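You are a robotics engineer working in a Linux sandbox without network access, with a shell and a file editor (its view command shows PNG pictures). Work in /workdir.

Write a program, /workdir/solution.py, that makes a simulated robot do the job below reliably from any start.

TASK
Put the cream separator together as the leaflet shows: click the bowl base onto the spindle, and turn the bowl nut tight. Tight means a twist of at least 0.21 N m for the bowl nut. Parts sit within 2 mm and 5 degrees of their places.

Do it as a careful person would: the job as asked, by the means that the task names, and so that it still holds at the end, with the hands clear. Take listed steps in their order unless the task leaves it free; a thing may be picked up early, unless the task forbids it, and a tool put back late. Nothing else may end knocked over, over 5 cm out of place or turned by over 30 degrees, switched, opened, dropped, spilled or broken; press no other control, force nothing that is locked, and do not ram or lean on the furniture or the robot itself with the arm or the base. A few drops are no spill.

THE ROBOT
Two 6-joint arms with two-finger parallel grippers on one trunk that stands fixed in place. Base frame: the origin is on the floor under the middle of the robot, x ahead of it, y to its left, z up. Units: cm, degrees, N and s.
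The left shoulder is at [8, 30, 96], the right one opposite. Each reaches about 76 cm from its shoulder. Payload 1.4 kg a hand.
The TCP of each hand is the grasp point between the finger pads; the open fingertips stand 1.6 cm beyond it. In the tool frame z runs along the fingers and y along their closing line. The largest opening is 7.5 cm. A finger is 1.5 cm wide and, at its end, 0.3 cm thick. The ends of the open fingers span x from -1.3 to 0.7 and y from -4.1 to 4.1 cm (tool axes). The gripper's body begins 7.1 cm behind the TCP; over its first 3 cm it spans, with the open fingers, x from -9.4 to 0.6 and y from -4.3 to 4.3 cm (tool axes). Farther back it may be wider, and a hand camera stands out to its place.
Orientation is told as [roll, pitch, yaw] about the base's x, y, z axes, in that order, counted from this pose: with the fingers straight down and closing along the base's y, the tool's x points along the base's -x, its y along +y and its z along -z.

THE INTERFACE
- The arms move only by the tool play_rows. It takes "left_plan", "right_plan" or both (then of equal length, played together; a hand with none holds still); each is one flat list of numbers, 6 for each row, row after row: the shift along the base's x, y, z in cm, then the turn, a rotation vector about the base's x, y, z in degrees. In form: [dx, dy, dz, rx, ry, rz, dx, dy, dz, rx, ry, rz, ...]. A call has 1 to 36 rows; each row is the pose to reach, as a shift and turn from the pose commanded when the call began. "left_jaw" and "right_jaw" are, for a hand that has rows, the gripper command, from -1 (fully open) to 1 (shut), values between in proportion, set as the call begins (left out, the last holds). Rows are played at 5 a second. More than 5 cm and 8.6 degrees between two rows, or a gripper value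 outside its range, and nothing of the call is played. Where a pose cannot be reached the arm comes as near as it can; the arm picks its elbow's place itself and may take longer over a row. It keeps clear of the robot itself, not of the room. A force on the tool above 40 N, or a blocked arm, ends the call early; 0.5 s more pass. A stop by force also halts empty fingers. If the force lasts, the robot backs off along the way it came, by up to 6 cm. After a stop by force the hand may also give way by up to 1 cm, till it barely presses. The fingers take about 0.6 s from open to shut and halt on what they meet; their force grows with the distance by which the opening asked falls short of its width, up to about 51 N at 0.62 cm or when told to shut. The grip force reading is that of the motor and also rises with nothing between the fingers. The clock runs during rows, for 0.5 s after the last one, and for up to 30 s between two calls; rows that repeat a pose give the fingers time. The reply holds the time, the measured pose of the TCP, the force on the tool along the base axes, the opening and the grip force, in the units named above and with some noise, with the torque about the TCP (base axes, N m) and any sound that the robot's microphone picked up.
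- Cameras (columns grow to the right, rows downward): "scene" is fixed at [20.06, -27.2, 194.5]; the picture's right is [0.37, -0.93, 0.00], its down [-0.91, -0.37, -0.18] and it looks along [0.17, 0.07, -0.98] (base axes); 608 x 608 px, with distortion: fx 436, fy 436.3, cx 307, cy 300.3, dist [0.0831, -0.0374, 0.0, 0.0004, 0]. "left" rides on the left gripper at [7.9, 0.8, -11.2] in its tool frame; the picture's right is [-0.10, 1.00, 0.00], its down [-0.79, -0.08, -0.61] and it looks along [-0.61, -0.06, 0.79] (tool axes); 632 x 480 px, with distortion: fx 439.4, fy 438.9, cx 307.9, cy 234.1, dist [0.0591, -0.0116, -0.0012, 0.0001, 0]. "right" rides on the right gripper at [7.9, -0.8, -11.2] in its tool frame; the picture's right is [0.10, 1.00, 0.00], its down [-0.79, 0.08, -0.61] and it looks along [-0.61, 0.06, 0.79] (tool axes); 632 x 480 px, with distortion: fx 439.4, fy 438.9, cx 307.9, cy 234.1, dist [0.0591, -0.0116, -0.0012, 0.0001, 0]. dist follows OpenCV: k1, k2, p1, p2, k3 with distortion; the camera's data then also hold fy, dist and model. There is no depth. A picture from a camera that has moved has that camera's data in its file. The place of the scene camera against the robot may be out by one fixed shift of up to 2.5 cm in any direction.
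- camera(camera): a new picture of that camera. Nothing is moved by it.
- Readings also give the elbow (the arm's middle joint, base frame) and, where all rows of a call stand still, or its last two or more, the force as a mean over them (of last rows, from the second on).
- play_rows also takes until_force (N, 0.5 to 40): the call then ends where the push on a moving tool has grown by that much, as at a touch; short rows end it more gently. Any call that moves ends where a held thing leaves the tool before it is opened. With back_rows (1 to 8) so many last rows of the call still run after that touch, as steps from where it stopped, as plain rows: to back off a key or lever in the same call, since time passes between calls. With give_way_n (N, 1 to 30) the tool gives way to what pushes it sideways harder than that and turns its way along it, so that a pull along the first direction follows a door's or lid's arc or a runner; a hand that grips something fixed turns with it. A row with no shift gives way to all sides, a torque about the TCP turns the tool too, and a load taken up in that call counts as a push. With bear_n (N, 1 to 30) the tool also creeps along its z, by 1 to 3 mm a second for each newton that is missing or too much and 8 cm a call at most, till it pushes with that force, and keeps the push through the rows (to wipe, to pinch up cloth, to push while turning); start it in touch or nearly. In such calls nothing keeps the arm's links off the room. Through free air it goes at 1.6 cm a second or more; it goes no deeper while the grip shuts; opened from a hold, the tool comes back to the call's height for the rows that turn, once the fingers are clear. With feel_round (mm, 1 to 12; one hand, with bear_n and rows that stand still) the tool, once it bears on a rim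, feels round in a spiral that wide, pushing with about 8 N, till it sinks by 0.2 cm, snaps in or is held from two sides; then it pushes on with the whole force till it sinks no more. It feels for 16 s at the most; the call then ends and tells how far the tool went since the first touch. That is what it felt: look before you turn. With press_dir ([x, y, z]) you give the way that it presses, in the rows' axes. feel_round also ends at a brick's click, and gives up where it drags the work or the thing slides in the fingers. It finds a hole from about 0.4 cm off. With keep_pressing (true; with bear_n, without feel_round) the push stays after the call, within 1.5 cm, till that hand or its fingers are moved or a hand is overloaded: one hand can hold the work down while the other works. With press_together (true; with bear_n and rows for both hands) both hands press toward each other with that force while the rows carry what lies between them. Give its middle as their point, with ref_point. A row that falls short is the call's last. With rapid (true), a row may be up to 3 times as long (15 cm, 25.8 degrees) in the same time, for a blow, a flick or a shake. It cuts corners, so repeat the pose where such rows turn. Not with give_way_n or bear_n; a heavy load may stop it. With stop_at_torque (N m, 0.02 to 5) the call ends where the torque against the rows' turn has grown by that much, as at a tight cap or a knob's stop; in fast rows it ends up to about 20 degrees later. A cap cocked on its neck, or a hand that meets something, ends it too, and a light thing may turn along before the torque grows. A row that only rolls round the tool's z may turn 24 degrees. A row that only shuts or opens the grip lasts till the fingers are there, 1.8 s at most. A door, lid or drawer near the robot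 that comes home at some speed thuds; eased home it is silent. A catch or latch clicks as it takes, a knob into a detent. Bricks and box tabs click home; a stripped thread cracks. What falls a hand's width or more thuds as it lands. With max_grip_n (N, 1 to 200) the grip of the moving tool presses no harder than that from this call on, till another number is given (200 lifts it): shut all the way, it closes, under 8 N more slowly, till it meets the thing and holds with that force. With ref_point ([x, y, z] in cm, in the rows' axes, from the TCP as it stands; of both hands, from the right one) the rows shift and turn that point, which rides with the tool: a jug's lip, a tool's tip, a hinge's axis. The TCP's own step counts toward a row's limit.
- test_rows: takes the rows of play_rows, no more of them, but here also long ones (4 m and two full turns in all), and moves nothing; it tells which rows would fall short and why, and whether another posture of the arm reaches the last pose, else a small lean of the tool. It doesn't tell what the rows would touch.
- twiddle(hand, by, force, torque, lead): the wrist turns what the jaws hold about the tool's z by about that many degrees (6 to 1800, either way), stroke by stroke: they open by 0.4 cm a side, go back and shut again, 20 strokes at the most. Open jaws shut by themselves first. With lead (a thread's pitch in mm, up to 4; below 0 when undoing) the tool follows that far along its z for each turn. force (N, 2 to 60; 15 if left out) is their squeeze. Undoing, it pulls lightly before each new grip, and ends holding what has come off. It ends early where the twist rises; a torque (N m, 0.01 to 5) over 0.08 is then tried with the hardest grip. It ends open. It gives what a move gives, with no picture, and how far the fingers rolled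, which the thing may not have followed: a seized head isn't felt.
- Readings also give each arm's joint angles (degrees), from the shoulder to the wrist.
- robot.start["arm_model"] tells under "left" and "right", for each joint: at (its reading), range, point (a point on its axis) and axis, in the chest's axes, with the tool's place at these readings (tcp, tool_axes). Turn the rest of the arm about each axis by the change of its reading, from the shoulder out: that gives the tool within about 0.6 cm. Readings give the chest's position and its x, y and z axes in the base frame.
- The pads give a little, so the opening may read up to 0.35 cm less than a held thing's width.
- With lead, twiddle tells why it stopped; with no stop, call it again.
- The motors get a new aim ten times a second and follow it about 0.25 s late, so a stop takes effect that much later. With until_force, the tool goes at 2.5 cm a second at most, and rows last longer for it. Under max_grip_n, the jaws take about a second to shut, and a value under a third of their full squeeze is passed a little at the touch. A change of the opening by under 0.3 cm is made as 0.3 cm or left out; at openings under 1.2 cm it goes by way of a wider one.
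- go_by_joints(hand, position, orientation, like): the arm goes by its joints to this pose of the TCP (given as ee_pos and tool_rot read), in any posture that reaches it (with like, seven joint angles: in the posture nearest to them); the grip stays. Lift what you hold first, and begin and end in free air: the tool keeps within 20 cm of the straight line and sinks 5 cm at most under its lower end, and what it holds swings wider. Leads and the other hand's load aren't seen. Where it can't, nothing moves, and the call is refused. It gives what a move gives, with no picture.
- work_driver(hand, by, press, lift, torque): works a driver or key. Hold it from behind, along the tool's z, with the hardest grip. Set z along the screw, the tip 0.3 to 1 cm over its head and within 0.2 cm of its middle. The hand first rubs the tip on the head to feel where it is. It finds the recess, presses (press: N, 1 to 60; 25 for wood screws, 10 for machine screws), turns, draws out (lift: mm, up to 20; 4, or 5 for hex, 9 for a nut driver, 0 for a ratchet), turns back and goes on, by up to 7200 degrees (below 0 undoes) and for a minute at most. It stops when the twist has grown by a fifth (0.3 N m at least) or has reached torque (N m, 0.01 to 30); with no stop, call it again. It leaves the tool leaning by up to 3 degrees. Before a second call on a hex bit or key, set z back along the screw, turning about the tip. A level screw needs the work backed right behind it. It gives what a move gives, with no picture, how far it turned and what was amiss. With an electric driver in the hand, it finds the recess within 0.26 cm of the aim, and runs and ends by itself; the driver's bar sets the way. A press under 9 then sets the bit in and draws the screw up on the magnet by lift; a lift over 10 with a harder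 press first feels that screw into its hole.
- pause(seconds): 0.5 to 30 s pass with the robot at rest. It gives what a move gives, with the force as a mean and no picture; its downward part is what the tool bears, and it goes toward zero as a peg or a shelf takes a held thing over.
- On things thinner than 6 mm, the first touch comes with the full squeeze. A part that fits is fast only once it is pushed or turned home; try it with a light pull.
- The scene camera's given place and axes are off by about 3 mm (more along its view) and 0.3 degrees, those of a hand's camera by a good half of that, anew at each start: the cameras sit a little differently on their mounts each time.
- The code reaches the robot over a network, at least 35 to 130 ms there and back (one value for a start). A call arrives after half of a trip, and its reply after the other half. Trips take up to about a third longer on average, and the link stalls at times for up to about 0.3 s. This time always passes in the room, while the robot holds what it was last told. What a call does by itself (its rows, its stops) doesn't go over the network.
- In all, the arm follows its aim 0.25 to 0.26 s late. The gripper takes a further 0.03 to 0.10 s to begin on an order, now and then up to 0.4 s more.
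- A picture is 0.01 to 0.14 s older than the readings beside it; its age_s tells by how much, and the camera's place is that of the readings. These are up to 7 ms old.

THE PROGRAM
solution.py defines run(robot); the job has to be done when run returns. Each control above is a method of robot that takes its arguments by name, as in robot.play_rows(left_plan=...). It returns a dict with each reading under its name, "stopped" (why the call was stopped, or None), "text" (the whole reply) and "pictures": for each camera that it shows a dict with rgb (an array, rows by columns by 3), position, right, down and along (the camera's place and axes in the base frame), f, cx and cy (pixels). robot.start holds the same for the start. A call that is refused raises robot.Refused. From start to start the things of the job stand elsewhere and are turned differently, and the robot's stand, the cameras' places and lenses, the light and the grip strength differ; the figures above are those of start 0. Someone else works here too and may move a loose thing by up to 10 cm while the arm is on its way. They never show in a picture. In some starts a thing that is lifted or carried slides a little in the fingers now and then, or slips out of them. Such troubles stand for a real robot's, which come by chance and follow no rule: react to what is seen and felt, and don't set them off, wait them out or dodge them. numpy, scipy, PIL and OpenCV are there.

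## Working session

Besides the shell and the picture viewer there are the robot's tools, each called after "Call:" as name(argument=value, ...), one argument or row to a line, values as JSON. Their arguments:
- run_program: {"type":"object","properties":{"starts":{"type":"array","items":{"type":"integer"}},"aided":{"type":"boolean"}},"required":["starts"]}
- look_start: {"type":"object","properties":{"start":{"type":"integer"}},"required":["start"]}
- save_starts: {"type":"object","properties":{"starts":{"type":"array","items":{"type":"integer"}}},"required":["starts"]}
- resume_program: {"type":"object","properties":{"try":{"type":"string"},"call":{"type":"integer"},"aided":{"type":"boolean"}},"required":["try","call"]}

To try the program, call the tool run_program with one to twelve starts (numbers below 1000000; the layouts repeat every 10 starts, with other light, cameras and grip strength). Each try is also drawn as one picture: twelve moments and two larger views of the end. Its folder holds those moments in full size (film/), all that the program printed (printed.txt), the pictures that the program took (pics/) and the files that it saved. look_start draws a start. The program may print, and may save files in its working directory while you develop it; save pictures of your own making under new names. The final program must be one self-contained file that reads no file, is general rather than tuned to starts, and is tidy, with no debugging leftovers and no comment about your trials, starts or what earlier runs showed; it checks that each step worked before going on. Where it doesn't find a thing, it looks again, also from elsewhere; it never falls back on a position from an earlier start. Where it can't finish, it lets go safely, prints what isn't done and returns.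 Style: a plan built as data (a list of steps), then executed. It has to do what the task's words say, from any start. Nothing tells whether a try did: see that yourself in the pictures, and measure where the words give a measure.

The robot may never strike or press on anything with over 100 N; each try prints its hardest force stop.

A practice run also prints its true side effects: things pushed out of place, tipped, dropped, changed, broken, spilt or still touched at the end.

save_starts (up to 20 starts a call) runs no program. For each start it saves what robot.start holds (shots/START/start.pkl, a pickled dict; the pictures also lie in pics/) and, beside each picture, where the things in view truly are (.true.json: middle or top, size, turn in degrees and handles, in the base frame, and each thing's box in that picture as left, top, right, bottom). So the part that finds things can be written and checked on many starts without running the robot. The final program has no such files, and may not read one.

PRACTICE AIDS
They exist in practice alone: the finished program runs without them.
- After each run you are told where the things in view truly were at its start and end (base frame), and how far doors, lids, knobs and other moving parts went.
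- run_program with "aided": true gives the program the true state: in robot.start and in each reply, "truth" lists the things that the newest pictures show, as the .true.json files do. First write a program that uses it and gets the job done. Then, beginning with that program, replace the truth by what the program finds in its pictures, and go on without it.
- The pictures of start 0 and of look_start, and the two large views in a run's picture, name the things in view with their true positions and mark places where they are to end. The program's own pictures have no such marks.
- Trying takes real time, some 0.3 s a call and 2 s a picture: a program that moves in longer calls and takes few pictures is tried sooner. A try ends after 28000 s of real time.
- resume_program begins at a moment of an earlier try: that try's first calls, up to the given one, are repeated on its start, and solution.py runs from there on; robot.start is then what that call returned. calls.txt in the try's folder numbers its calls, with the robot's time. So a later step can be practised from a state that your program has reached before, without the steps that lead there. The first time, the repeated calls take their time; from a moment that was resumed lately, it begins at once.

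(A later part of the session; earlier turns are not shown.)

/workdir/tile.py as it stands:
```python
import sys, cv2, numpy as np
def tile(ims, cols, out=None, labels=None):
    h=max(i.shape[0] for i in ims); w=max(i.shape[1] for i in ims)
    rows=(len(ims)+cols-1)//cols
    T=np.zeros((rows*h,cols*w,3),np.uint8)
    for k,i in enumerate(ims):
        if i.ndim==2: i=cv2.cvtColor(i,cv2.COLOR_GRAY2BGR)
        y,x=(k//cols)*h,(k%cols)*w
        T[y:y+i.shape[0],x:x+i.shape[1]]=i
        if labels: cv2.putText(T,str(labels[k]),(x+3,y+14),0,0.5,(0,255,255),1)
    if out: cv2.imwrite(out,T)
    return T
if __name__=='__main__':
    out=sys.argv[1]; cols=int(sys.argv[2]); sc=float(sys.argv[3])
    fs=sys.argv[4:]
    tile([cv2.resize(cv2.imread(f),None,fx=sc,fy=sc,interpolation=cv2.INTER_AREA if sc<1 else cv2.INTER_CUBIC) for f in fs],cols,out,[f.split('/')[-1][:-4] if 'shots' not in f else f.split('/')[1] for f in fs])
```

View /workdir/v/a.png

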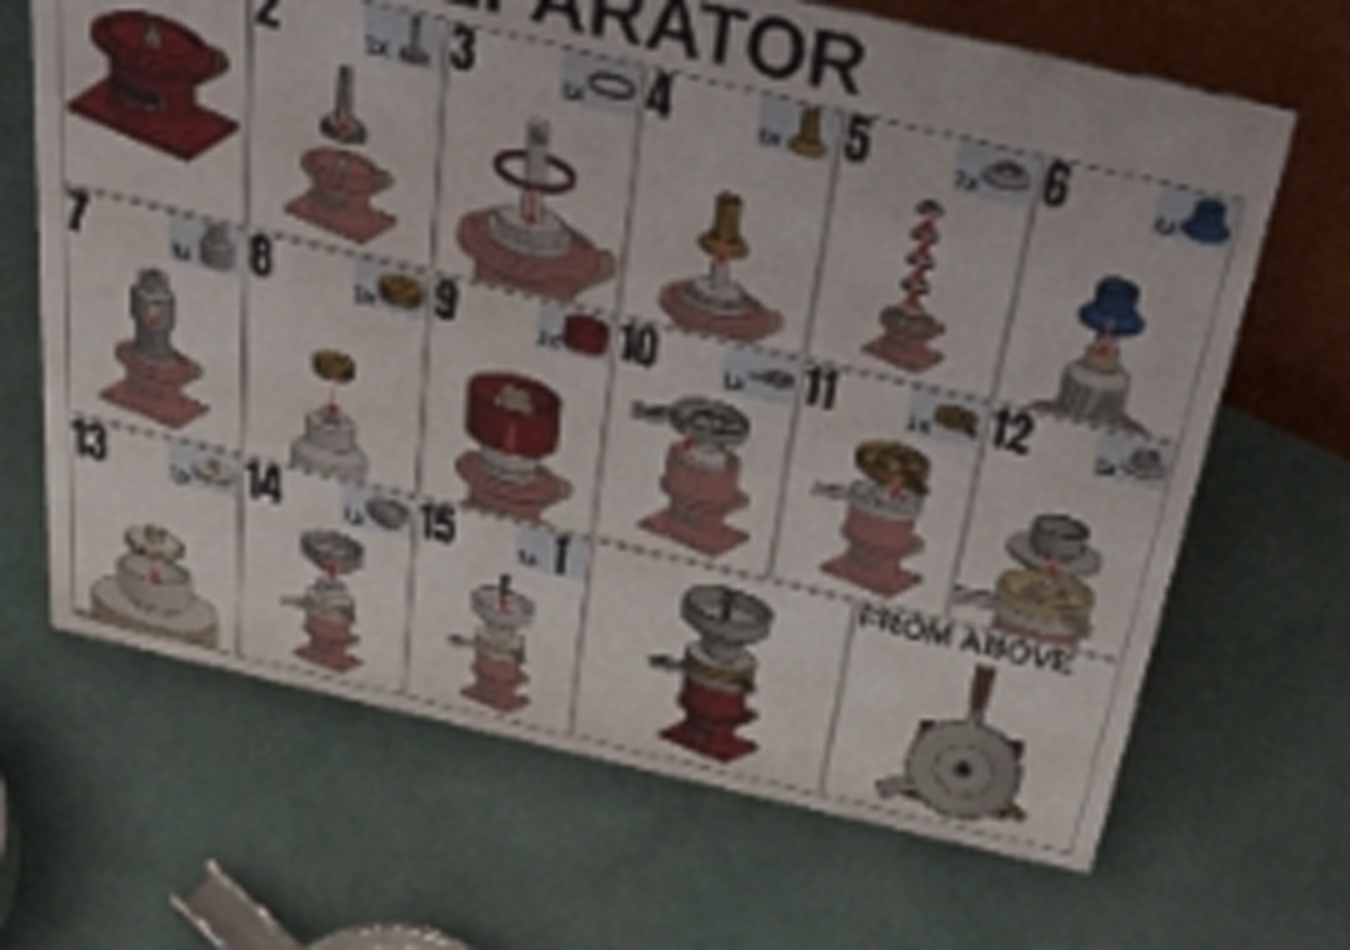

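```bash
cd /workdir; cat > geo.py <<'E'
import numpy as np, cv2, pickle, json
from scipy.spatial.transform import Rotation as Rot
def Kof(p): return np.array([[p['f'],0,p['cx']],[0,p.get('fy',p['f']),p['cy']],[0,0,1.]])
def Rof(p):
    R=np.array([p['right'],p['down'],p['along']],float).T
    u,_,vt=np.linalg.svd(R); return u@vt
def rays(p,px):
    q=cv2.undistortPoints(np.array(px,float).reshape(-1,1,2),Kof(p),np.array(p['dist'],float)).reshape(-1,2)
    return np.c_[q,np.ones(len(q))]@Rof(p).T
def onplane(p,px,z):
    r=rays(p,px); o=np.array(p['position']); return o+r*((z-o[2])/r[:,2])[:,None]
def proj(p,X):
    Y=(np.array(X,float).reshape(-1,3)-np.array(p['position']))@Rof(p)
    return cv2.projectPoints(Y,np.zeros(3),np.zeros(3),Kof(p),np.array(p['dist'],float))[0].reshape(-1,2)
def start(s): return pickle.load(open(f'/workdir/shots/{s}/start.pkl','rb'))
E
python3 -c "
from geo import *
p=start(2)['pictures']['scene']
print(onplane(p,[(180,125),(389,173)],74)); print(onplane(p,[(428,22)],100))
print(onplane(p,[(307,283)],83),onplane(p,[(343,407),(491,498),(141,174),(487,315)],75))
print(onplane(p,[(0,280),(590,580)],74))
"
```

```text
[[ 77.34580781  25.09100767  74.        ]
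 [ 86.93977752 -15.80721338  74.        ]]
[[100.97354641 -12.26243137 100.        ]]
[[ 58.30490212 -12.50080077  83.        ]] [[ 42.62707355 -27.64862825  75.        ]
 [ 40.40813515 -57.01545265  75.        ]
 [ 64.74785545  26.40691492  75.        ]
 [ 69.52430048 -43.76213295  75.        ]]
[[ 35.01352539  39.38029402  74.        ]
 [ 36.01874177 -76.86554541  74.        ]]
```

```bash
cd /workdir; cat > devlib.py <<'E'
import numpy as np, cv2, pickle, json, math
from scipy.spatial.transform import Rotation as Rot
R0=np.diag([-1.,1,-1])
def rpy2R(rpy): return Rot.from_euler('xyz',rpy,degrees=True).as_matrix()@R0
class Dev:
    def __init__(s,robot):
        s.r=robot; s.last=robot.start; s.log=[]
    def pose(s,h): return np.array(s.last[h+'_ee_pos']), rpy2R(s.last[h+'_tool_rot'])
    def rel(s,h,d,rv=(0,0,0),step=3.0,rstep=7.0,hold=1,**kw):
        d=np.array(d,float); rv=np.array(rv,float)
        n=max(1,math.ceil(np.linalg.norm(d)/step),math.ceil(np.linalg.norm(rv)/rstep))
        rows=[np.r_[d,rv]*(i+1)/n for i in range(n)]+[np.r_[d,rv]]*hold
        s.last=s.r.play_rows(**{h+'_plan':[float(x) for x in np.ravel(rows)]},**kw)
        if s.last['stopped']: print('STOP',s.last['stopped'])
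        return s.last
    def go(s,h,p,rpy,**kw):
        p0,Rc=s.pose(h); R=rpy2R(rpy) if np.ndim(rpy)==1 else rpy
        s.rel(h,np.array(p)-p0,Rot.from_matrix(R@Rc.T).as_rotvec(degrees=True),**kw)
        print(h,'go',np.round(p,1),'->',s.last[h+'_ee_pos'],s.last[h+'_tool_rot'],s.last[h+'_joint angles'],s.last[h+'_ft_force'])
    def snap(s,c,tag=''):
        r=s.r.camera(camera=c); s.log.append((tag,c,r)); return r
    def save(s): pickle.dump(s.log,open('log.pkl','wb'))
E
cat > solution.py <<'E'
import sys; sys.path.insert(0,'/workdir')
from devlib import *
def run(robot):
    d=Dev(robot)
    d.go('left',[45,25,103],[0,-20,0])
    print(d.last['text']); print(d.last.keys(), d.last['pictures'].keys())
    d.go('left',[68,4,101],[0,-25,12]); r=d.snap('left'); print(r['text']); print(r.keys())
    d.go('left',[72,14,97],[0,-25,12]); d.snap('left')
    d.go('left',[74,4,92],[0,-25,12]); d.snap('left')
    d.go('left',[76,-4,92],[0,-25,12]); d.snap('left')
    d.go('left',[70,-4,100],[0,-25,12]); d.snap('left')
    d.go('left',[45,25,103],[0,-20,0])
    d.save()
E
```

```text
(no output)
```

Call:
run_program(
  starts=[2],
  aided=true,
)

```text
start 2: the program ran to its end; ended at 10 s after 12 calls; force stops 0; side effects: none; picture: runs/003_start2/film.png
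truly, at the start (base frame, cm): bowl seal middle [43.5, -38.0, 76.2], turned -90.0 degrees; milk distributor middle [48.2, -12.0, 76.7], turned -88.0 degrees; cone disc middle [42.5, 23.4, 76.7], turned -89.0 degrees; cone disc middle [42.7, 15.2, 76.7], turned -89.0 degrees; cone disc middle [42.9, 7.0, 76.7], turned -89.0 degrees; cone disc middle [43.1, -1.2, 76.7], turned -89.0 degrees; cone disc middle [50.7, 23.6, 76.7], turned -89.0 degrees; cone disc middle [50.9, 15.4, 76.7], turned -89.0 degrees; cone disc middle [51.1, 7.2, 76.7], turned -89.0 degrees; top disc middle [51.3, -1.0, 77.6], turned -89.0 degrees; bowl hood middle [43.2, -48.2, 77.6], turned -121.0 degrees; bowl guard middle [54.4, -28.1, 76.7], turned -98.0 degrees; skim spout middle [67.4, 6.6, 75.2], turned 73.0 degrees; cream spout middle [70.6, -29.3, 75.2], turned -73.0 degrees; float chamber middle [57.5, -41.5, 76.2], turned -90.0 degrees; milk float middle [54.0, -57.5, 75.0], turned -101.0 degrees
truly, at the end (base frame, cm): bowl seal middle [43.5, -38.0, 76.2], turned -90.0 degrees; milk distributor middle [48.2, -12.0, 76.7], turned -88.0 degrees; cone disc middle [42.5, 23.4, 76.7], turned -89.0 degrees; cone disc middle [42.7, 15.2, 76.7], turned -89.0 degrees; cone disc middle [42.9, 7.0, 76.7], turned -89.0 degrees; cone disc middle [43.1, -1.2, 76.7], turned -89.0 degrees; cone disc middle [50.7, 23.6, 76.7], turned -89.0 degrees; cone disc middle [50.9, 15.4, 76.7], turned -89.0 degrees; cone disc middle [51.1, 7.2, 76.7], turned -89.0 degrees; top disc middle [51.3, -1.0, 77.6], turned -89.0 degrees; bowl hood middle [43.2, -48.2, 77.6], turned -121.0 degrees; bowl guard middle [54.4, -28.1, 76.7], turned -98.0 degrees; skim spout middle [67.4, 6.6, 75.2], turned 73.0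 degrees; cream spout middle [70.6, -29.3, 75.2], turned -73.0 degrees; float chamber middle [57.5, -41.5, 76.2], turned -90.0 degrees; milk float middle [54.0, -57.5, 75.0], turned -101.0 degrees
left go [ 45  25 103] -> [44.47, 25.18, 102.88] [-0.2, -19.1, -0.2] [7.3, 19.1, 0.0, 70.7, 71.3, 92.2, 6.7] [-1.9, 0.6, -0.9]
time_s: 2.8
left_ee_pos: [44.47, 25.18, 102.88]
left_tool_rot: [-0.2, -19.1, -0.2]
left_ft_force: [-1.9, 0.6, -0.9]
left_torque: [0.01, 0.01, -0.03]
left_gripper_width: 7.5
left_gripper_force: 0.1
left_joint angles: [7.3, 19.1, 0.0, 70.7, 71.3, 92.2, 6.7]
left_elbow: [16.63, 28.6, 120.9]
right_ee_pos: [25.95, -46.6, 99.64]
right_tool_rot: [-0.5, 0.4, -0.2]
right_ft_force: [-0.5, -0.4, 0.1]
right_torque: [-0.01, -0.02, -0.05]
right_gripper_width: 7.5
right_gripper_force: 0.0
right_joint angles: [-33.9, 5.0, 0.0, 95.7, 79.3, 90.6, -33.8]
right_elbow: [9.61, -32.39, 122.3]
left joints allow a turn about the tool's z of: [130.0, -110.0]
chest position: [0.0, -0.0, 96.01]
chest axes: [[1.0, 0.0, 0.0], [0.0, 1.0, 0.0], [0.0, 0.0, 1.0]]
dict_keys(['stopped', 'text', 'time_s', 'left_ee_pos', 'left_tool_rot', 'left_ft_force', 'left_torque', 'left_gripper_width', 'left_gripper_force', 'left_joint angles', 'left_elbow', 'right_ee_pos', 'right_tool_rot', 'right_ft_force', 'right_torque', 'right_gripper_width', 'right_gripper_force', 'right_joint angles', 'right_elbow', "left joints allow a turn about the tool's z of", 'chest position', 'chest axes', 'truth', 'pictures']) dict_keys([])
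left go [ 68   4 101] -> [52.53, 18.25, 101.57] [0.7, -20.1, 3.7] [15.0, 52.3, 0.0, 18.9, 89.9, 96.9, 17.7] [1.8, -0.5, -0.2]
taken
dict_keys(['stopped', 'text', 'taken', 'truth', 'pictures'])
left go [72 14 97] -> [53.01, 18.11, 101.99] [0.1, -21.6, 4.1] [15.0, 52.4, 0.0, 17.9, 89.1, 97.0, 17.8] [0.9, -0.4, 0.6]
left go [74  4 92] -> [53.41, 17.9, 102.07] [-0.3, -22.6, 4.3] [15.1, 52.3, 0.0, 18.1, 88.0, 97.0, 18.0] [-1.4, 0.2, -1.5]
left go [76 -4 92] -> [53.64, 17.6, 102.01] [-0.4, -23.2, 4.6] [15.4, 52.8, 0.0, 17.4, 87.7, 97.3, 18.5] [-1.4, 0.9, -0.4]
left go [ 70  -4 100] -> [54.06, 17.3, 102.35] [-1.0, -24.6, 4.8] [15.7, 53.3, 0.0, 16.0, 87.2, 97.4, 18.7] [-0.4, -0.2, 0.2]
left go [ 45  25 103] -> [44.81, 24.87, 101.45] [1.5, -17.5, 0.0] [8.4, 21.1, 0.0, 71.0, 70.7, 94.0, 8.0] [-1.1, 0.0, -2.5]
```

```bash
cd /workdir; ls -R runs/003_start2 | head -50; cat runs/003_start2/calls.txt | cut -c1-200; python3 - <<'E'
import cv2,glob
f=sorted(glob.glob('/workdir/runs/003_start2/pics/*left.png'))[-1]
im=cv2.imread(f)[::-1,::-1]
cv2.imwrite('/workdir/v/a.png',cv2.resize(im,None,fx=2,fy=2,interpolation=cv2.INTER_CUBIC))
E
```

```text
runs/003_start2:
calls.txt
film
film.png
log.pkl
pics
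printed.txt
solution.py

runs/003_start2/film:
00_0s.png
01_0s.png
02_0s.png
03_5s.png
04_5s.png
05_5s.png
06_5s.png
07_5s.png
08_5s.png
09_10s.png
10_10s.png
11_10s.png

runs/003_start2/pics:
000_left.json
000_left.png
000_right.json
000_right.png
000_scene.json
000_scene.png
003_left.json
003_left.png
006_left.json
006_left.png
008_left.json
008_left.png
010_left.json
010_left.png
012_left.json
012_left.png
1 2.8 s play_rows
2 4.5 s play_rows
3 4.5 s camera
4 5.3 s play_rows
5 5.4 s camera
6 6.2 s play_rows
7 6.3 s camera
8 7.1 s play_rows
9 7.2 s camera
10 8.0 s play_rows
11 8.0 s camera
12 9.6 s play_rows
```

View /workdir/v/a.png

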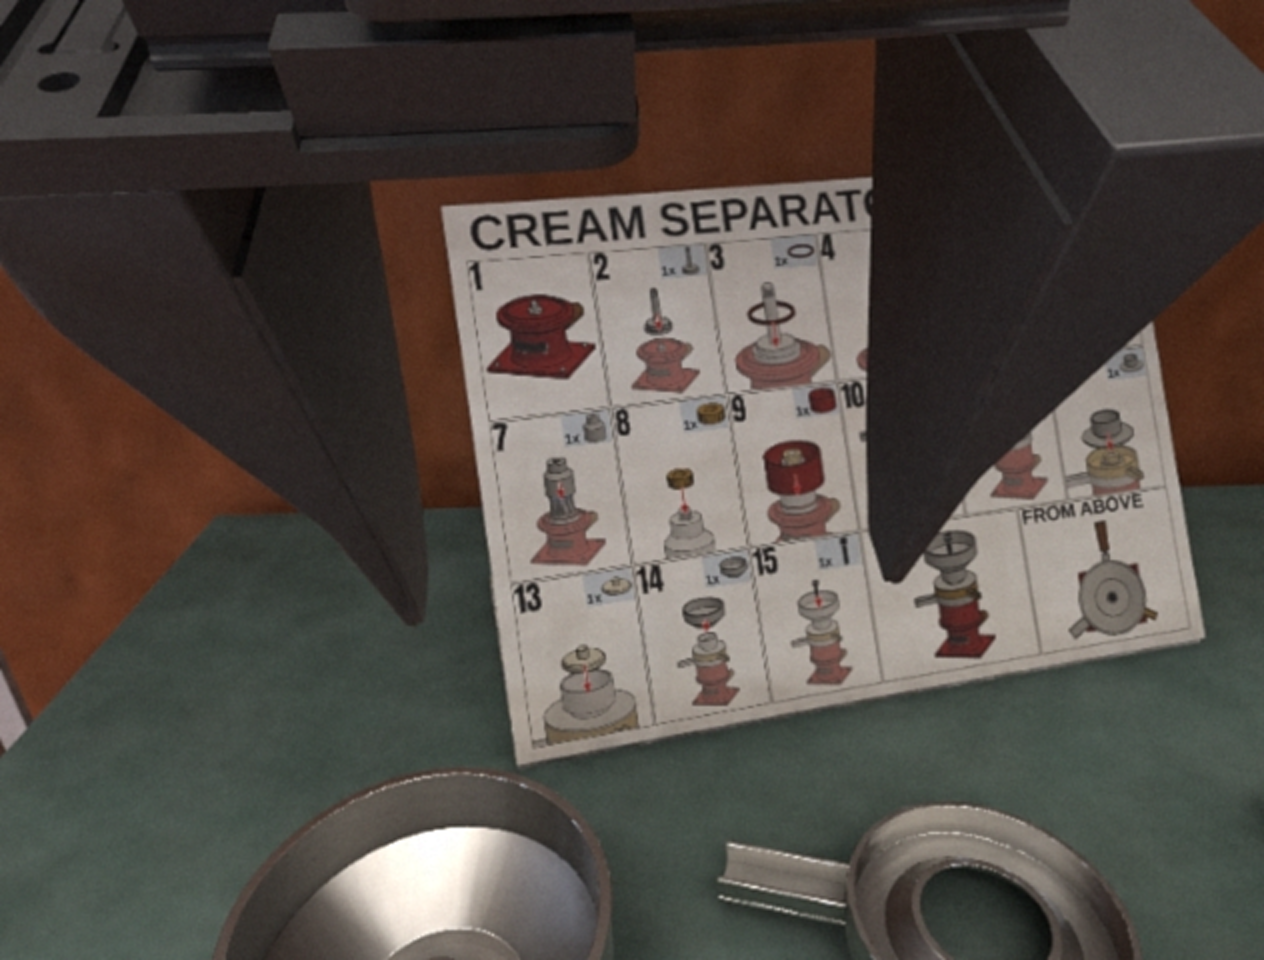

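View /workdir/runs/003_start2/film.png

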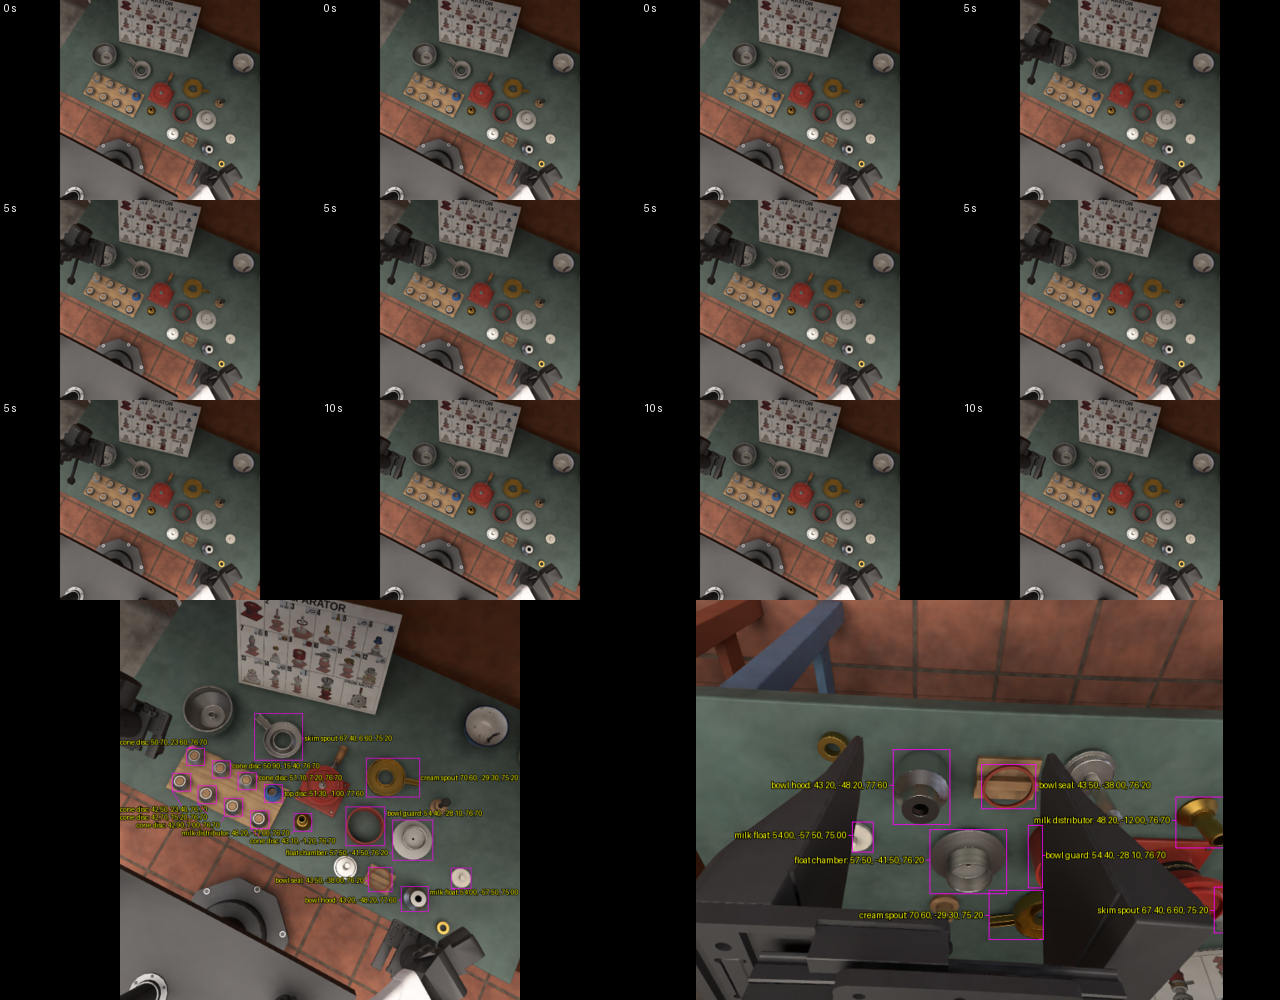

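```bash
cd /workdir; cat > kin.py <<'E'
import numpy as np, math
from scipy.spatial.transform import Rotation as Rot
R0=np.diag([-1.,1,-1])
def rot(axis,deg):
    a=np.asarray(axis,float); t=math.radians(deg)
    K=np.array([[0,-a[2],a[1]],[a[2],0,-a[0]],[-a[1],a[0],0]])
    return np.eye(3)+math.sin(t)*K+(1-math.cos(t))*K@K
def rpy2R(rpy): return Rot.from_euler('xyz',rpy,degrees=True).as_matrix()@R0
def R2rpy(R): return Rot.from_matrix(R@R0).as_euler('xyz',degrees=True)
def tool(yaw,pitch,roll=0): return rot([0,0,1],yaw)@rot([0,1,0],-pitch)@rot([0,0,1],roll)@R0
IDX=[0,1,3,4,5,6]
class Arm:
    def __init__(s,start,h):
        m=start['arm_model'][h]; c=np.array(start['chest position'])
        s.q0=np.array(m['at'])[IDX]; s.rng=np.array(m['range'])[IDX]
        s.pt=np.array(m['point'])[IDX]+c; s.ax=np.array(m['axis'])[IDX]; s.ax/=np.linalg.norm(s.ax,axis=1)[:,None]
        s.tcp=np.array(m['tcp'])+c; u,_,v=np.linalg.svd(np.array(m['tool_axes']).T); s.R=u@v
    def fk(s,q,full=False):
        R=np.eye(3); t=np.zeros(3); P=[];A=[]
        for i in range(6):
            P.append(R@s.pt[i]+t); A.append(R@s.ax[i])
            Ri=rot(s.ax[i],q[i]-s.q0[i]); t=t+R@(s.pt[i]-Ri@s.pt[i]); R=R@Ri
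        return (R@s.tcp+t,R@s.R,np.array(P),np.array(A)) if full else (R@s.tcp+t,R@s.R)
    def ik(s,p,R,q=None):
        q=s.q0.copy() if q is None else np.array(q,float)
        for it in range(60):
            p1,R1,P,A=s.fk(q,True)
            e=np.r_[p-p1,20*Rot.from_matrix(R@R1.T).as_rotvec()]
            if np.linalg.norm(e)<1e-3: break
            J=np.r_[np.cross(A,p1-P).T,20*A.T]
            dq=np.degrees(np.linalg.solve(J.T@J+0.5*np.eye(6),J.T@e)); dq*=min(1,20/np.abs(dq).max())
            q=np.clip(q+dq,s.rng[:,0],s.rng[:,1]); q[2]=max(q[2],12)
        return q,np.linalg.norm(e)
E
python3 - <<'E'
from kin import *; from geo import *
st=start(2); a=Arm(st,'left'); b=Arm(st,'right')
print(a.fk([15.0, 52.3, 18.9, 89.9, 96.9, 17.7])[0], R2rpy(a.fk([15.0, 52.3, 18.9, 89.9, 96.9, 17.7])[1]))
for e in [0,2,5,10,15,20,30]:
    P=a.fk([0,50,e,0,90,0],True)[2]; print(e,np.linalg.norm(P[3]-P[1]))
# max radial reach from j1 axis for z,pitch
print('z   ',[0,10,20,25,30,35,40,45,50,60,70,80,90])
for z in [75,78,82,86,90,94,98,102,106,110,114]:
    row=[]
    for pit in [0,10,20,25,30,35,40,45,50,60,70,80,90]:
        ok=[]; q=None
        for r in np.arange(20,80,1.):
            q,e=b.ik(np.array([6+r,-30,z]),tool(0,pit),q)
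            if e<0.02: ok.append(r)
        row.append(f'{min(ok):.0f}-{max(ok):.0f}' if ok else '-')
    print(z,row)
E
```

```text
[ 52.5207515   18.22337617 101.60617929] [  0.59179357 -20.07564242   3.74386982]
0 51.260520495613115
2 51.36050079537041
5 51.48114425592481
10 51.60382184444542
15 51.628319373289486
20 51.554590137721405
30 51.11320064409223
z    [0, 10, 20, 25, 30, 35, 40, 45, 50, 60, 70, 80, 90]
75 ['20-49', '20-53', '20-57', '20-59', '20-61', '21-63', '23-65', '25-67', '26-69', '33-71', '42-73', '51-75', '59-74']
78 ['20-48', '20-53', '20-57', '20-59', '20-61', '20-63', '22-65', '25-67', '27-69', '29-72', '39-74', '49-75', '58-75']
82 ['20-48', '20-52', '20-56', '20-58', '20-61', '20-63', '20-65', '22-67', '25-69', '29-72', '34-74', '46-76', '55-76']
86 ['20-47', '20-51', '20-55', '20-57', '20-60', '20-62', '20-64', '20-66', '20-68', '27-71', '32-74', '40-76', '52-77']
90 ['20-45', '20-50', '20-54', '20-56', '20-58', '20-61', '20-63', '20-65', '20-67', '20-71', '29-74', '34-76', '47-77']
94 ['20-42', '20-48', '20-52', '20-55', '20-57', '20-59', '20-62', '20-64', '20-66', '20-70', '21-73', '31-76', '35-77']
98 ['20-38', '20-45', '20-50', '20-53', '20-55', '20-57', '20-60', '20-62', '20-64', '20-69', '20-72', '22-75', '32-77']
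102 ['20-31', '20-41', '20-47', '20-50', '20-52', '20-55', '20-57', '20-60', '20-62', '20-67', '20-71', '20-74', '24-76']
106 ['-', '20-33', '20-43', '20-47', '20-49', '20-52', '20-55', '20-57', '20-60', '20-65', '20-69', '20-73', '21-75']
110 ['-', '-', '20-36', '20-42', '20-46', '20-49', '20-51', '20-54', '20-57', '20-62', '20-67', '20-71', '20-74']
114 ['-', '-', '-', '-', '20-39', '20-44', '20-47', '20-50', '20-53', '20-59', '20-64', '20-69', '20-72']
```

```bash
cd /workdir; cat >> devlib.py <<'E'
from kin import *
CAM={'left':np.array([7.9,.8,-11.2]),'right':np.array([7.9,-.8,-11.2])}
J1={'left':np.array([6,30.]),'right':np.array([6,-30.])}
def az(h,X): return math.degrees(math.atan2(X[1]-J1[h][1],X[0]-J1[h][0]))
def view(h,X,pitch,dist,dyaw=0,roll=0,aim=(0,0,1.5)):
    R=tool(az(h,X)+dyaw,pitch,roll); u=np.array(aim)-CAM[h]; u/=np.linalg.norm(u)
    return np.array(X)-R@(CAM[h]+u*dist),R
E
cat > solution.py <<'E'
import sys; sys.path.insert(0,'/workdir')
from devlib import *
V=[('right','nut',(40.4,-57,75),[(0,24),(-10,24),(25,30)]),
('right','hood',(43.2,-48.2,78),[(0,22),(-10,22),(25,26)]),
('right','float',(54,-57.5,75),[(0,24),(25,30)]),
('right','seal',(43.5,-38,76),[(0,23),(-10,23),(25,28)]),
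('right','base',(42.6,-27.6,78),[(0,24),(-10,24),(25,26),(40,28)]),
('right','chamber',(57.5,-41.5,76),[(5,26),(25,30)]),
('right','tap',(69.5,-43.8,78),[(20,28),(35,30)]),
('right','cream',(70.6,-29.3,75),[(20,32),(30,32)]),
('right','guard',(54.4,-28.1,77),[(5,26),(25,28)]),
('right','drive',(58.3,-12.5,82),[(10,22),(25,24),(40,32)]),
('right','dist',(48.2,-12,77),[(0,24),(25,28)]),
('right','top',(51.3,-1,78),[(10,24),(25,26)]),
('right','home',(45,-45,75),[(0,40)]),
('left','disc',(42.5,23.4,77),[(-10,21),(10,21),(35,24)]),
('left','bowl',(64.7,26.4,78),[(15,30),(35,34)]),
('left','skim',(67.4,6.6,75),[(20,32),(30,32)]),
]
def run(robot):
    d=Dev(robot); A={h:Arm(robot.start,h) for h in('left','right')}
    for h,n,X,vs in V:
        for pit,dist in vs:
            p,R=view(h,X,pit,dist); q,e=A[h].ik(p,R)
            if e>.05 or min(p[2],(p+R@CAM[h])[2]-2)<84.5: print('skip',n,pit,e,p); continue
            if not robot_ok: print(n,pit,p.round(1),(p+R@CAM[h]).round(1)); continue
            p0,R0_=d.pose(h)
            if np.linalg.norm(p0[:2]-p[:2])>8:
                d.go(h,[*p0[:2],max(p0[2],90)],R0_); d.go(h,[*p[:2],max(p[2],90)],R)
            d.go(h,p,R,hold=2); d.snap(h,f'{n}_{pit}')
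    if robot_ok: d.save()
robot_ok=__name__!='__main__'
if __name__=='__main__':
    import geo,types; run(types.SimpleNamespace(start=geo.start(2)))
E
python3 solution.py
```

```text
skip nut 0 0.00018772636492215804 [ 36.35920969 -54.44103482  84.14986839]
nut -10 [ 37.7 -55.5  84.8] [ 32.6 -52.5  97.2]
nut 25 [ 29.5 -49.5  84.6] [ 19.7 -42.8  91.4]
hood 0 [ 39.7 -46.9  85.5] [ 32.3 -44.2  96.7]
hood -10 [ 40.9 -47.5  86. ] [ 35.3 -45.7  98.4]
hood 25 [ 34.1 -44.4  85.4] [ 23.1 -39.9  92.2]
skip float 0 1.9721005568760086 [ 49.63149624 -55.55257503  84.14986839]
float 25 [ 42.1 -51.6  84.6] [ 31.4 -46.4  91.4]
skip seal 0 0.0003158163461911331 [ 39.27258135 -37.53626202  84.30195721]
seal -10 [ 40.7 -37.9  84.9] [ 34.9 -37.4  97.3]
skip seal 25 7.925985259006319e-05 [ 32.08341584 -36.27564147  84.46378391]
base 0 [ 37.9 -28.4  87.1] [ 30.1 -29.7  98.3]
base -10 [ 39.5 -28.3  87.8] [ 33.8 -29.5 100.2]
base 25 [ 32.8 -28.8  85.4] [ 21.  -30.4  92.2]
skip base 40 0.000321694539131475 [ 29.35107743 -29.16580395  83.19247078]
chamber 5 [ 50.8 -40.6  86.3] [ 42.  -39.5  96.8]
chamber 25 [ 44.4 -39.4  85.6] [ 32.7 -37.6  92.4]
tap 20 [ 58.9 -42.2  87.4] [ 47.7 -40.6  95.3]
tap 35 [ 55.  -41.5  85.1] [ 42.2 -39.5  89.8]
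cream 20 [ 56.7 -30.4  86.9] [ 45.5 -31.3  94.7]
skip cream 30 0.0001918826576069924 [ 54.8689284  -30.3796892   84.30946643]
guard 5 [ 47.7 -29.   87.3] [ 38.9 -30.1  97.8]
guard 25 [ 42.9 -29.2  85.5] [ 31.1 -30.5  92.3]
drive 10 [ 53.7 -14.4  88.7] [ 44.8 -18.3  98.4]
drive 25 [ 50.7 -15.6  88.3] [ 39.7 -20.1  95.1]
drive 40 [ 42.4 -18.8  88.4] [ 30.  -23.8  91.9]
dist 0 [ 44.  -14.3  86.1] [ 37.1 -18.1  97.3]
dist 25 [ 37.9 -17.2  85.5] [ 27.2 -22.6  92.3]
top 10 [46.3 -4.8 86.2] [ 38.5 -10.7  95.8]
top 25 [43.3 -6.8 85.4] [ 33.7 -13.9  92.2]
home 0 [ 32.2 -41.5  97.7] [ 24.5 -39.4 108.9]
skip disc -10 0.00021769189865634254 [40.60798378 24.06898036 84.05732407]
skip disc 10 3.4915678501494715e-05 [38.35030946 24.47721736 82.95422155]
skip disc 35 0.0003286162225983321 [33.58554944 25.50162409 81.7657243 ]
bowl 15 [53.4 27.9 89.7] [43.  29.3 98.5]
bowl 35 [46.5 28.5 86.7] [33.6 30.1 91.3]
skim 20 [54.7 12.4 86.9] [44.5 17.2 94.7]
skip skim 30 4.3463851734921653e-05 [53.01397359 13.05558569 84.30946643]
```

```bash
cd /workdir; sed -i 's/<84.5/<81.5/; s/\[(0,24),(25,30)\]),$/[(8,24),(25,30)]),/' solution.py; python3 solution.py | grep skip
```

```text
(no output)
```

Call:
run_program(
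  starts=[2],
  aided=true,
)

```text
start 2: the program ran to its end; ended at 117 s after 110 calls; force stops 0; side effects: none; picture: runs/004_start2/film.png
truly, at the start (base frame, cm): bowl seal middle [43.5, -38.0, 76.2], turned -90.0 degrees; milk distributor middle [48.2, -12.0, 76.7], turned -88.0 degrees; cone disc middle [42.5, 23.4, 76.7], turned -89.0 degrees; cone disc middle [42.7, 15.2, 76.7], turned -89.0 degrees; cone disc middle [42.9, 7.0, 76.7], turned -89.0 degrees; cone disc middle [43.1, -1.2, 76.7], turned -89.0 degrees; cone disc middle [50.7, 23.6, 76.7], turned -89.0 degrees; cone disc middle [50.9, 15.4, 76.7], turned -89.0 degrees; cone disc middle [51.1, 7.2, 76.7], turned -89.0 degrees; top disc middle [51.3, -1.0, 77.6], turned -89.0 degrees; bowl hood middle [43.2, -48.2, 77.6], turned -121.0 degrees; bowl guard middle [54.4, -28.1, 76.7], turned -98.0 degrees; skim spout middle [67.4, 6.6, 75.2], turned 73.0 degrees; cream spout middle [70.6, -29.3, 75.2], turned -73.0 degrees; float chamber middle [57.5, -41.5, 76.2], turned -90.0 degrees; milk float middle [54.0, -57.5, 75.0], turned -101.0 degrees
truly, at the end (base frame, cm): bowl seal middle [43.5, -38.0, 76.2], turned -90.0 degrees; milk distributor middle [48.2, -12.0, 76.7], turned -88.0 degrees; cone disc middle [42.5, 23.4, 76.7], turned -89.0 degrees; cone disc middle [42.7, 15.2, 76.7], turned -89.0 degrees; cone disc middle [42.9, 7.0, 76.7], turned -89.0 degrees; cone disc middle [43.1, -1.2, 76.7], turned -89.0 degrees; cone disc middle [50.9, 15.4, 76.7], turned -89.0 degrees; cone disc middle [51.1, 7.2, 76.7], turned -89.0 degrees; top disc middle [51.3, -1.0, 77.6], turned -89.0 degrees; bowl hood middle [43.2, -48.2, 77.6], turned -121.0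 degrees; bowl guard middle [54.4, -28.1, 76.7], turned -98.0 degrees; skim spout middle [67.4, 6.6, 75.2], turned 73.0 degrees; cream spout middle [70.6, -29.3, 75.2], turned -73.0 degrees; float chamber middle [57.5, -41.5, 76.2], turned -90.0 degrees; milk float middle [54.0, -57.5, 75.0], turned -101.0 degrees; milk tank middle [64.0, 25.9, 77.3], turned -92.0 degrees
0, 118.0, 31.8, 90.1, -0.7] [-0.3, 0.4, 0.1]
right go [46.3 -4.8 90. ] -> [46.68, -4.74, 91.16] [0.0, -11.5, 32.2] [31.8, 50.4, 0.0, 47.1, 71.0, 89.9, -0.4] [-2.2, -0.4, -1.1]
right go [46.3 -4.8 86.2] -> [46.37, -4.67, 86.46] [0.0, -10.5, 32.7] [32.1, 50.7, 0.0, 57.2, 61.6, 89.9, -0.6] [0.7, 0.0, 1.0]
right go [43.3 -6.8 85.4] -> [42.91, -6.7, 84.13] [0.1, -23.0, 32.9] [32.2, 30.7, 0.0, 98.3, 28.0, 89.6, -0.7] [1.9, 1.8, -0.1]
right go [42.9 -6.7 90. ] -> [42.72, -6.91, 89.43] [0.1, -22.9, 32.9] [32.1, 26.2, 0.0, 92.2, 38.6, 89.6, -0.8] [-0.6, -0.3, -1.0]
right go [ 32.2 -41.5  97.7] -> [32.46, -41.03, 98.72] [0.4, -1.2, -21.1] [-22.7, 11.7, 0.0, 89.9, 77.3, 89.5, -1.6] [-1.3, 0.2, -0.6]
right go [ 32.2 -41.5  97.7] -> [32.42, -41.58, 98.18] [-0.1, -0.6, -20.7] [-23.3, 12.6, 0.0, 90.0, 76.8, 90.0, -2.6] [0.7, -0.8, 1.9]
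left go [26.5 45.7 99.6] -> [26.48, 45.73, 99.56] [0.7, 0.0, 0.2] [-32.0, 4.5, 0.0, 96.3, 78.7, 90.6, -31.7] [-0.8, -0.3, 0.1]
left go [40.6 24.1 90. ] -> [40.5, 24.37, 90.21] [0.2, 9.7, -10.4] [9.6, 38.3, 0.0, 73.6, 77.8, 90.4, -0.9] [-2.7, 0.7, -0.1]
left go [40.6 24.1 84.1] -> [40.89, 23.89, 84.21] [0.0, 9.7, -10.1] [9.9, 42.8, 0.0, 79.9, 66.9, 90.0, -0.2] [-1.8, 0.5, -0.6]
left go [38.4 24.5 83. ] -> [38.29, 24.41, 82.4] [-0.2, -8.9, -10.1] [9.8, 22.5, 0.0, 113.8, 34.7, 89.8, -0.3] [2.5, -0.7, -0.8]
left go [33.6 25.5 81.8] -> [33.59, 25.35, 81.99] [0.0, -35.2, -10.4] [9.4, -3.8, 0.0, 153.7, -5.1, 89.4, -0.8] [1.2, -0.4, 0.1]
left go [33.6 25.4 90. ] -> [33.04, 25.51, 89.5] [0.1, -34.9, -10.4] [9.2, -17.9, 0.0, 143.5, 19.5, 89.4, -1.0] [0.2, 0.6, -1.6]
left go [53.4 27.9 90. ] -> [53.53, 27.7, 90.84] [-0.1, -15.7, -4.0] [2.7, 43.2, 0.0, 60.8, 60.3, 89.5, -1.3] [-3.2, -0.5, -1.0]
left go [53.4 27.9 89.7] -> [53.72, 27.84, 90.23] [-0.2, -15.9, -3.6] [2.5, 43.6, 0.0, 61.4, 59.1, 89.5, -1.0] [-0.5, -0.3, 1.1]
left go [46.5 28.5 86.7] -> [46.35, 28.5, 85.49] [0.1, -33.4, -3.2] [2.0, 16.3, 0.0, 119.5, 10.8, 89.4, -1.0] [0.8, -0.6, 0.3]
left go [46.4 28.5 90. ] -> [46.31, 28.46, 89.58] [0.1, -33.5, -3.3] [2.1, 12.0, 0.0, 114.5, 20.0, 89.4, -1.0] [-0.1, 0.6, -0.5]
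left go [54.7 12.4 90. ] -> [54.96, 12.9, 91.24] [0.3, -21.2, -20.2] [19.3, 49.7, 0.0, 49.1, 60.0, 90.0, -0.8] [-4.9, 1.5, -1.8]
left go [54.7 12.4 86.9] -> [54.99, 12.2, 87.26] [0.0, -20.2, -20.9] [19.9, 51.9, 0.0, 54.1, 53.9, 89.7, -0.9] [-0.8, -0.3, 1.4]
left go [53.  13.1 84.3] -> [53.14, 12.91, 83.1] [0.0, -28.9, -21.0] [19.8, 40.6, 0.0, 86.0, 24.5, 89.5, -1.0] [2.3, -1.1, 0.2]
```

```bash
cd /workdir; python3 - <<'E'
import pickle,cv2,numpy as np
from tile import tile
L=pickle.load(open('runs/004_start2/log.pkl','rb'))
print([(i,t) for i,(t,c,r) in enumerate(L)])
seen={}
for t,c,r in L:
    for x in r['truth']: seen[x['name']]=x
for n,x in seen.items(): print(n,x['centre'],x['size'],x['yaw'],x['foot_top_z'],[k for k in x if k not in('name','centre','size','yaw','tilt','foot_top_z','box')])
def im(i): 
    t,c,r=L[i]; return np.ascontiguousarray(r['pictures'][c]['rgb'][::-1,::-1,::-1])
for k in range(0,len(L),9):
    I=range(k,min(k+9,len(L))); tile([im(i) for i in I],3,f'v/t{k//9}.png',[f'{i} {L[i][0]}' for i in I])
E
```

```text
[(0, 'nut_0'), (1, 'nut_-10'), (2, 'nut_25'), (3, 'hood_0'), (4, 'hood_-10'), (5, 'hood_25'), (6, 'float_8'), (7, 'float_25'), (8, 'seal_0'), (9, 'seal_-10'), (10, 'seal_25'), (11, 'base_0'), (12, 'base_-10'), (13, 'base_25'), (14, 'base_40'), (15, 'chamber_5'), (16, 'chamber_25'), (17, 'tap_20'), (18, 'tap_35'), (19, 'cream_20'), (20, 'cream_30'), (21, 'guard_5'), (22, 'guard_25'), (23, 'drive_10'), (24, 'drive_25'), (25, 'drive_40'), (26, 'dist_0'), (27, 'dist_25'), (28, 'top_10'), (29, 'top_25'), (30, 'home_0'), (31, 'disc_-10'), (32, 'disc_10'), (33, 'disc_35'), (34, 'bowl_15'), (35, 'bowl_35'), (36, 'skim_20'), (37, 'skim_30')]
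bowl seal [43.5, -38.0, 76.2] [6.3, 6.3, 0.4] -90.0 [76.0, 76.4] []
milk distributor [48.2, -12.0, 76.7] [5.0, 5.0, 5.4] -88.0 [74.0, 79.4] []
cone disc [51.1, 7.2, 76.7] [5.0, 5.0, 1.3] -89.0 [76.1, 77.4] []
top disc [51.3, -1.0, 77.6] [5.0, 5.0, 3.0] -89.0 [76.1, 79.1] []
bowl hood [43.2, -48.2, 77.6] [6.3, 6.3, 7.2] -121.0 [74.0, 81.2] []
bowl guard [54.4, -28.1, 76.7] [10.1, 10.1, 5.4] -98.0 [74.0, 79.4] []
skim spout [67.4, 6.6, 75.2] [16.4, 11.0, 2.5] 73.0 [74.0, 76.5] []
cream spout [70.6, -29.3, 75.2] [15.1, 11.0, 2.5] -73.0 [74.0, 76.5] []
float chamber [57.5, -41.5, 76.2] [11.0, 11.0, 4.5] -90.0 [74.0, 78.5] []
milk float [54.0, -57.5, 75.0] [5.2, 5.2, 2.1] -101.0 [74.0, 76.1] []
```

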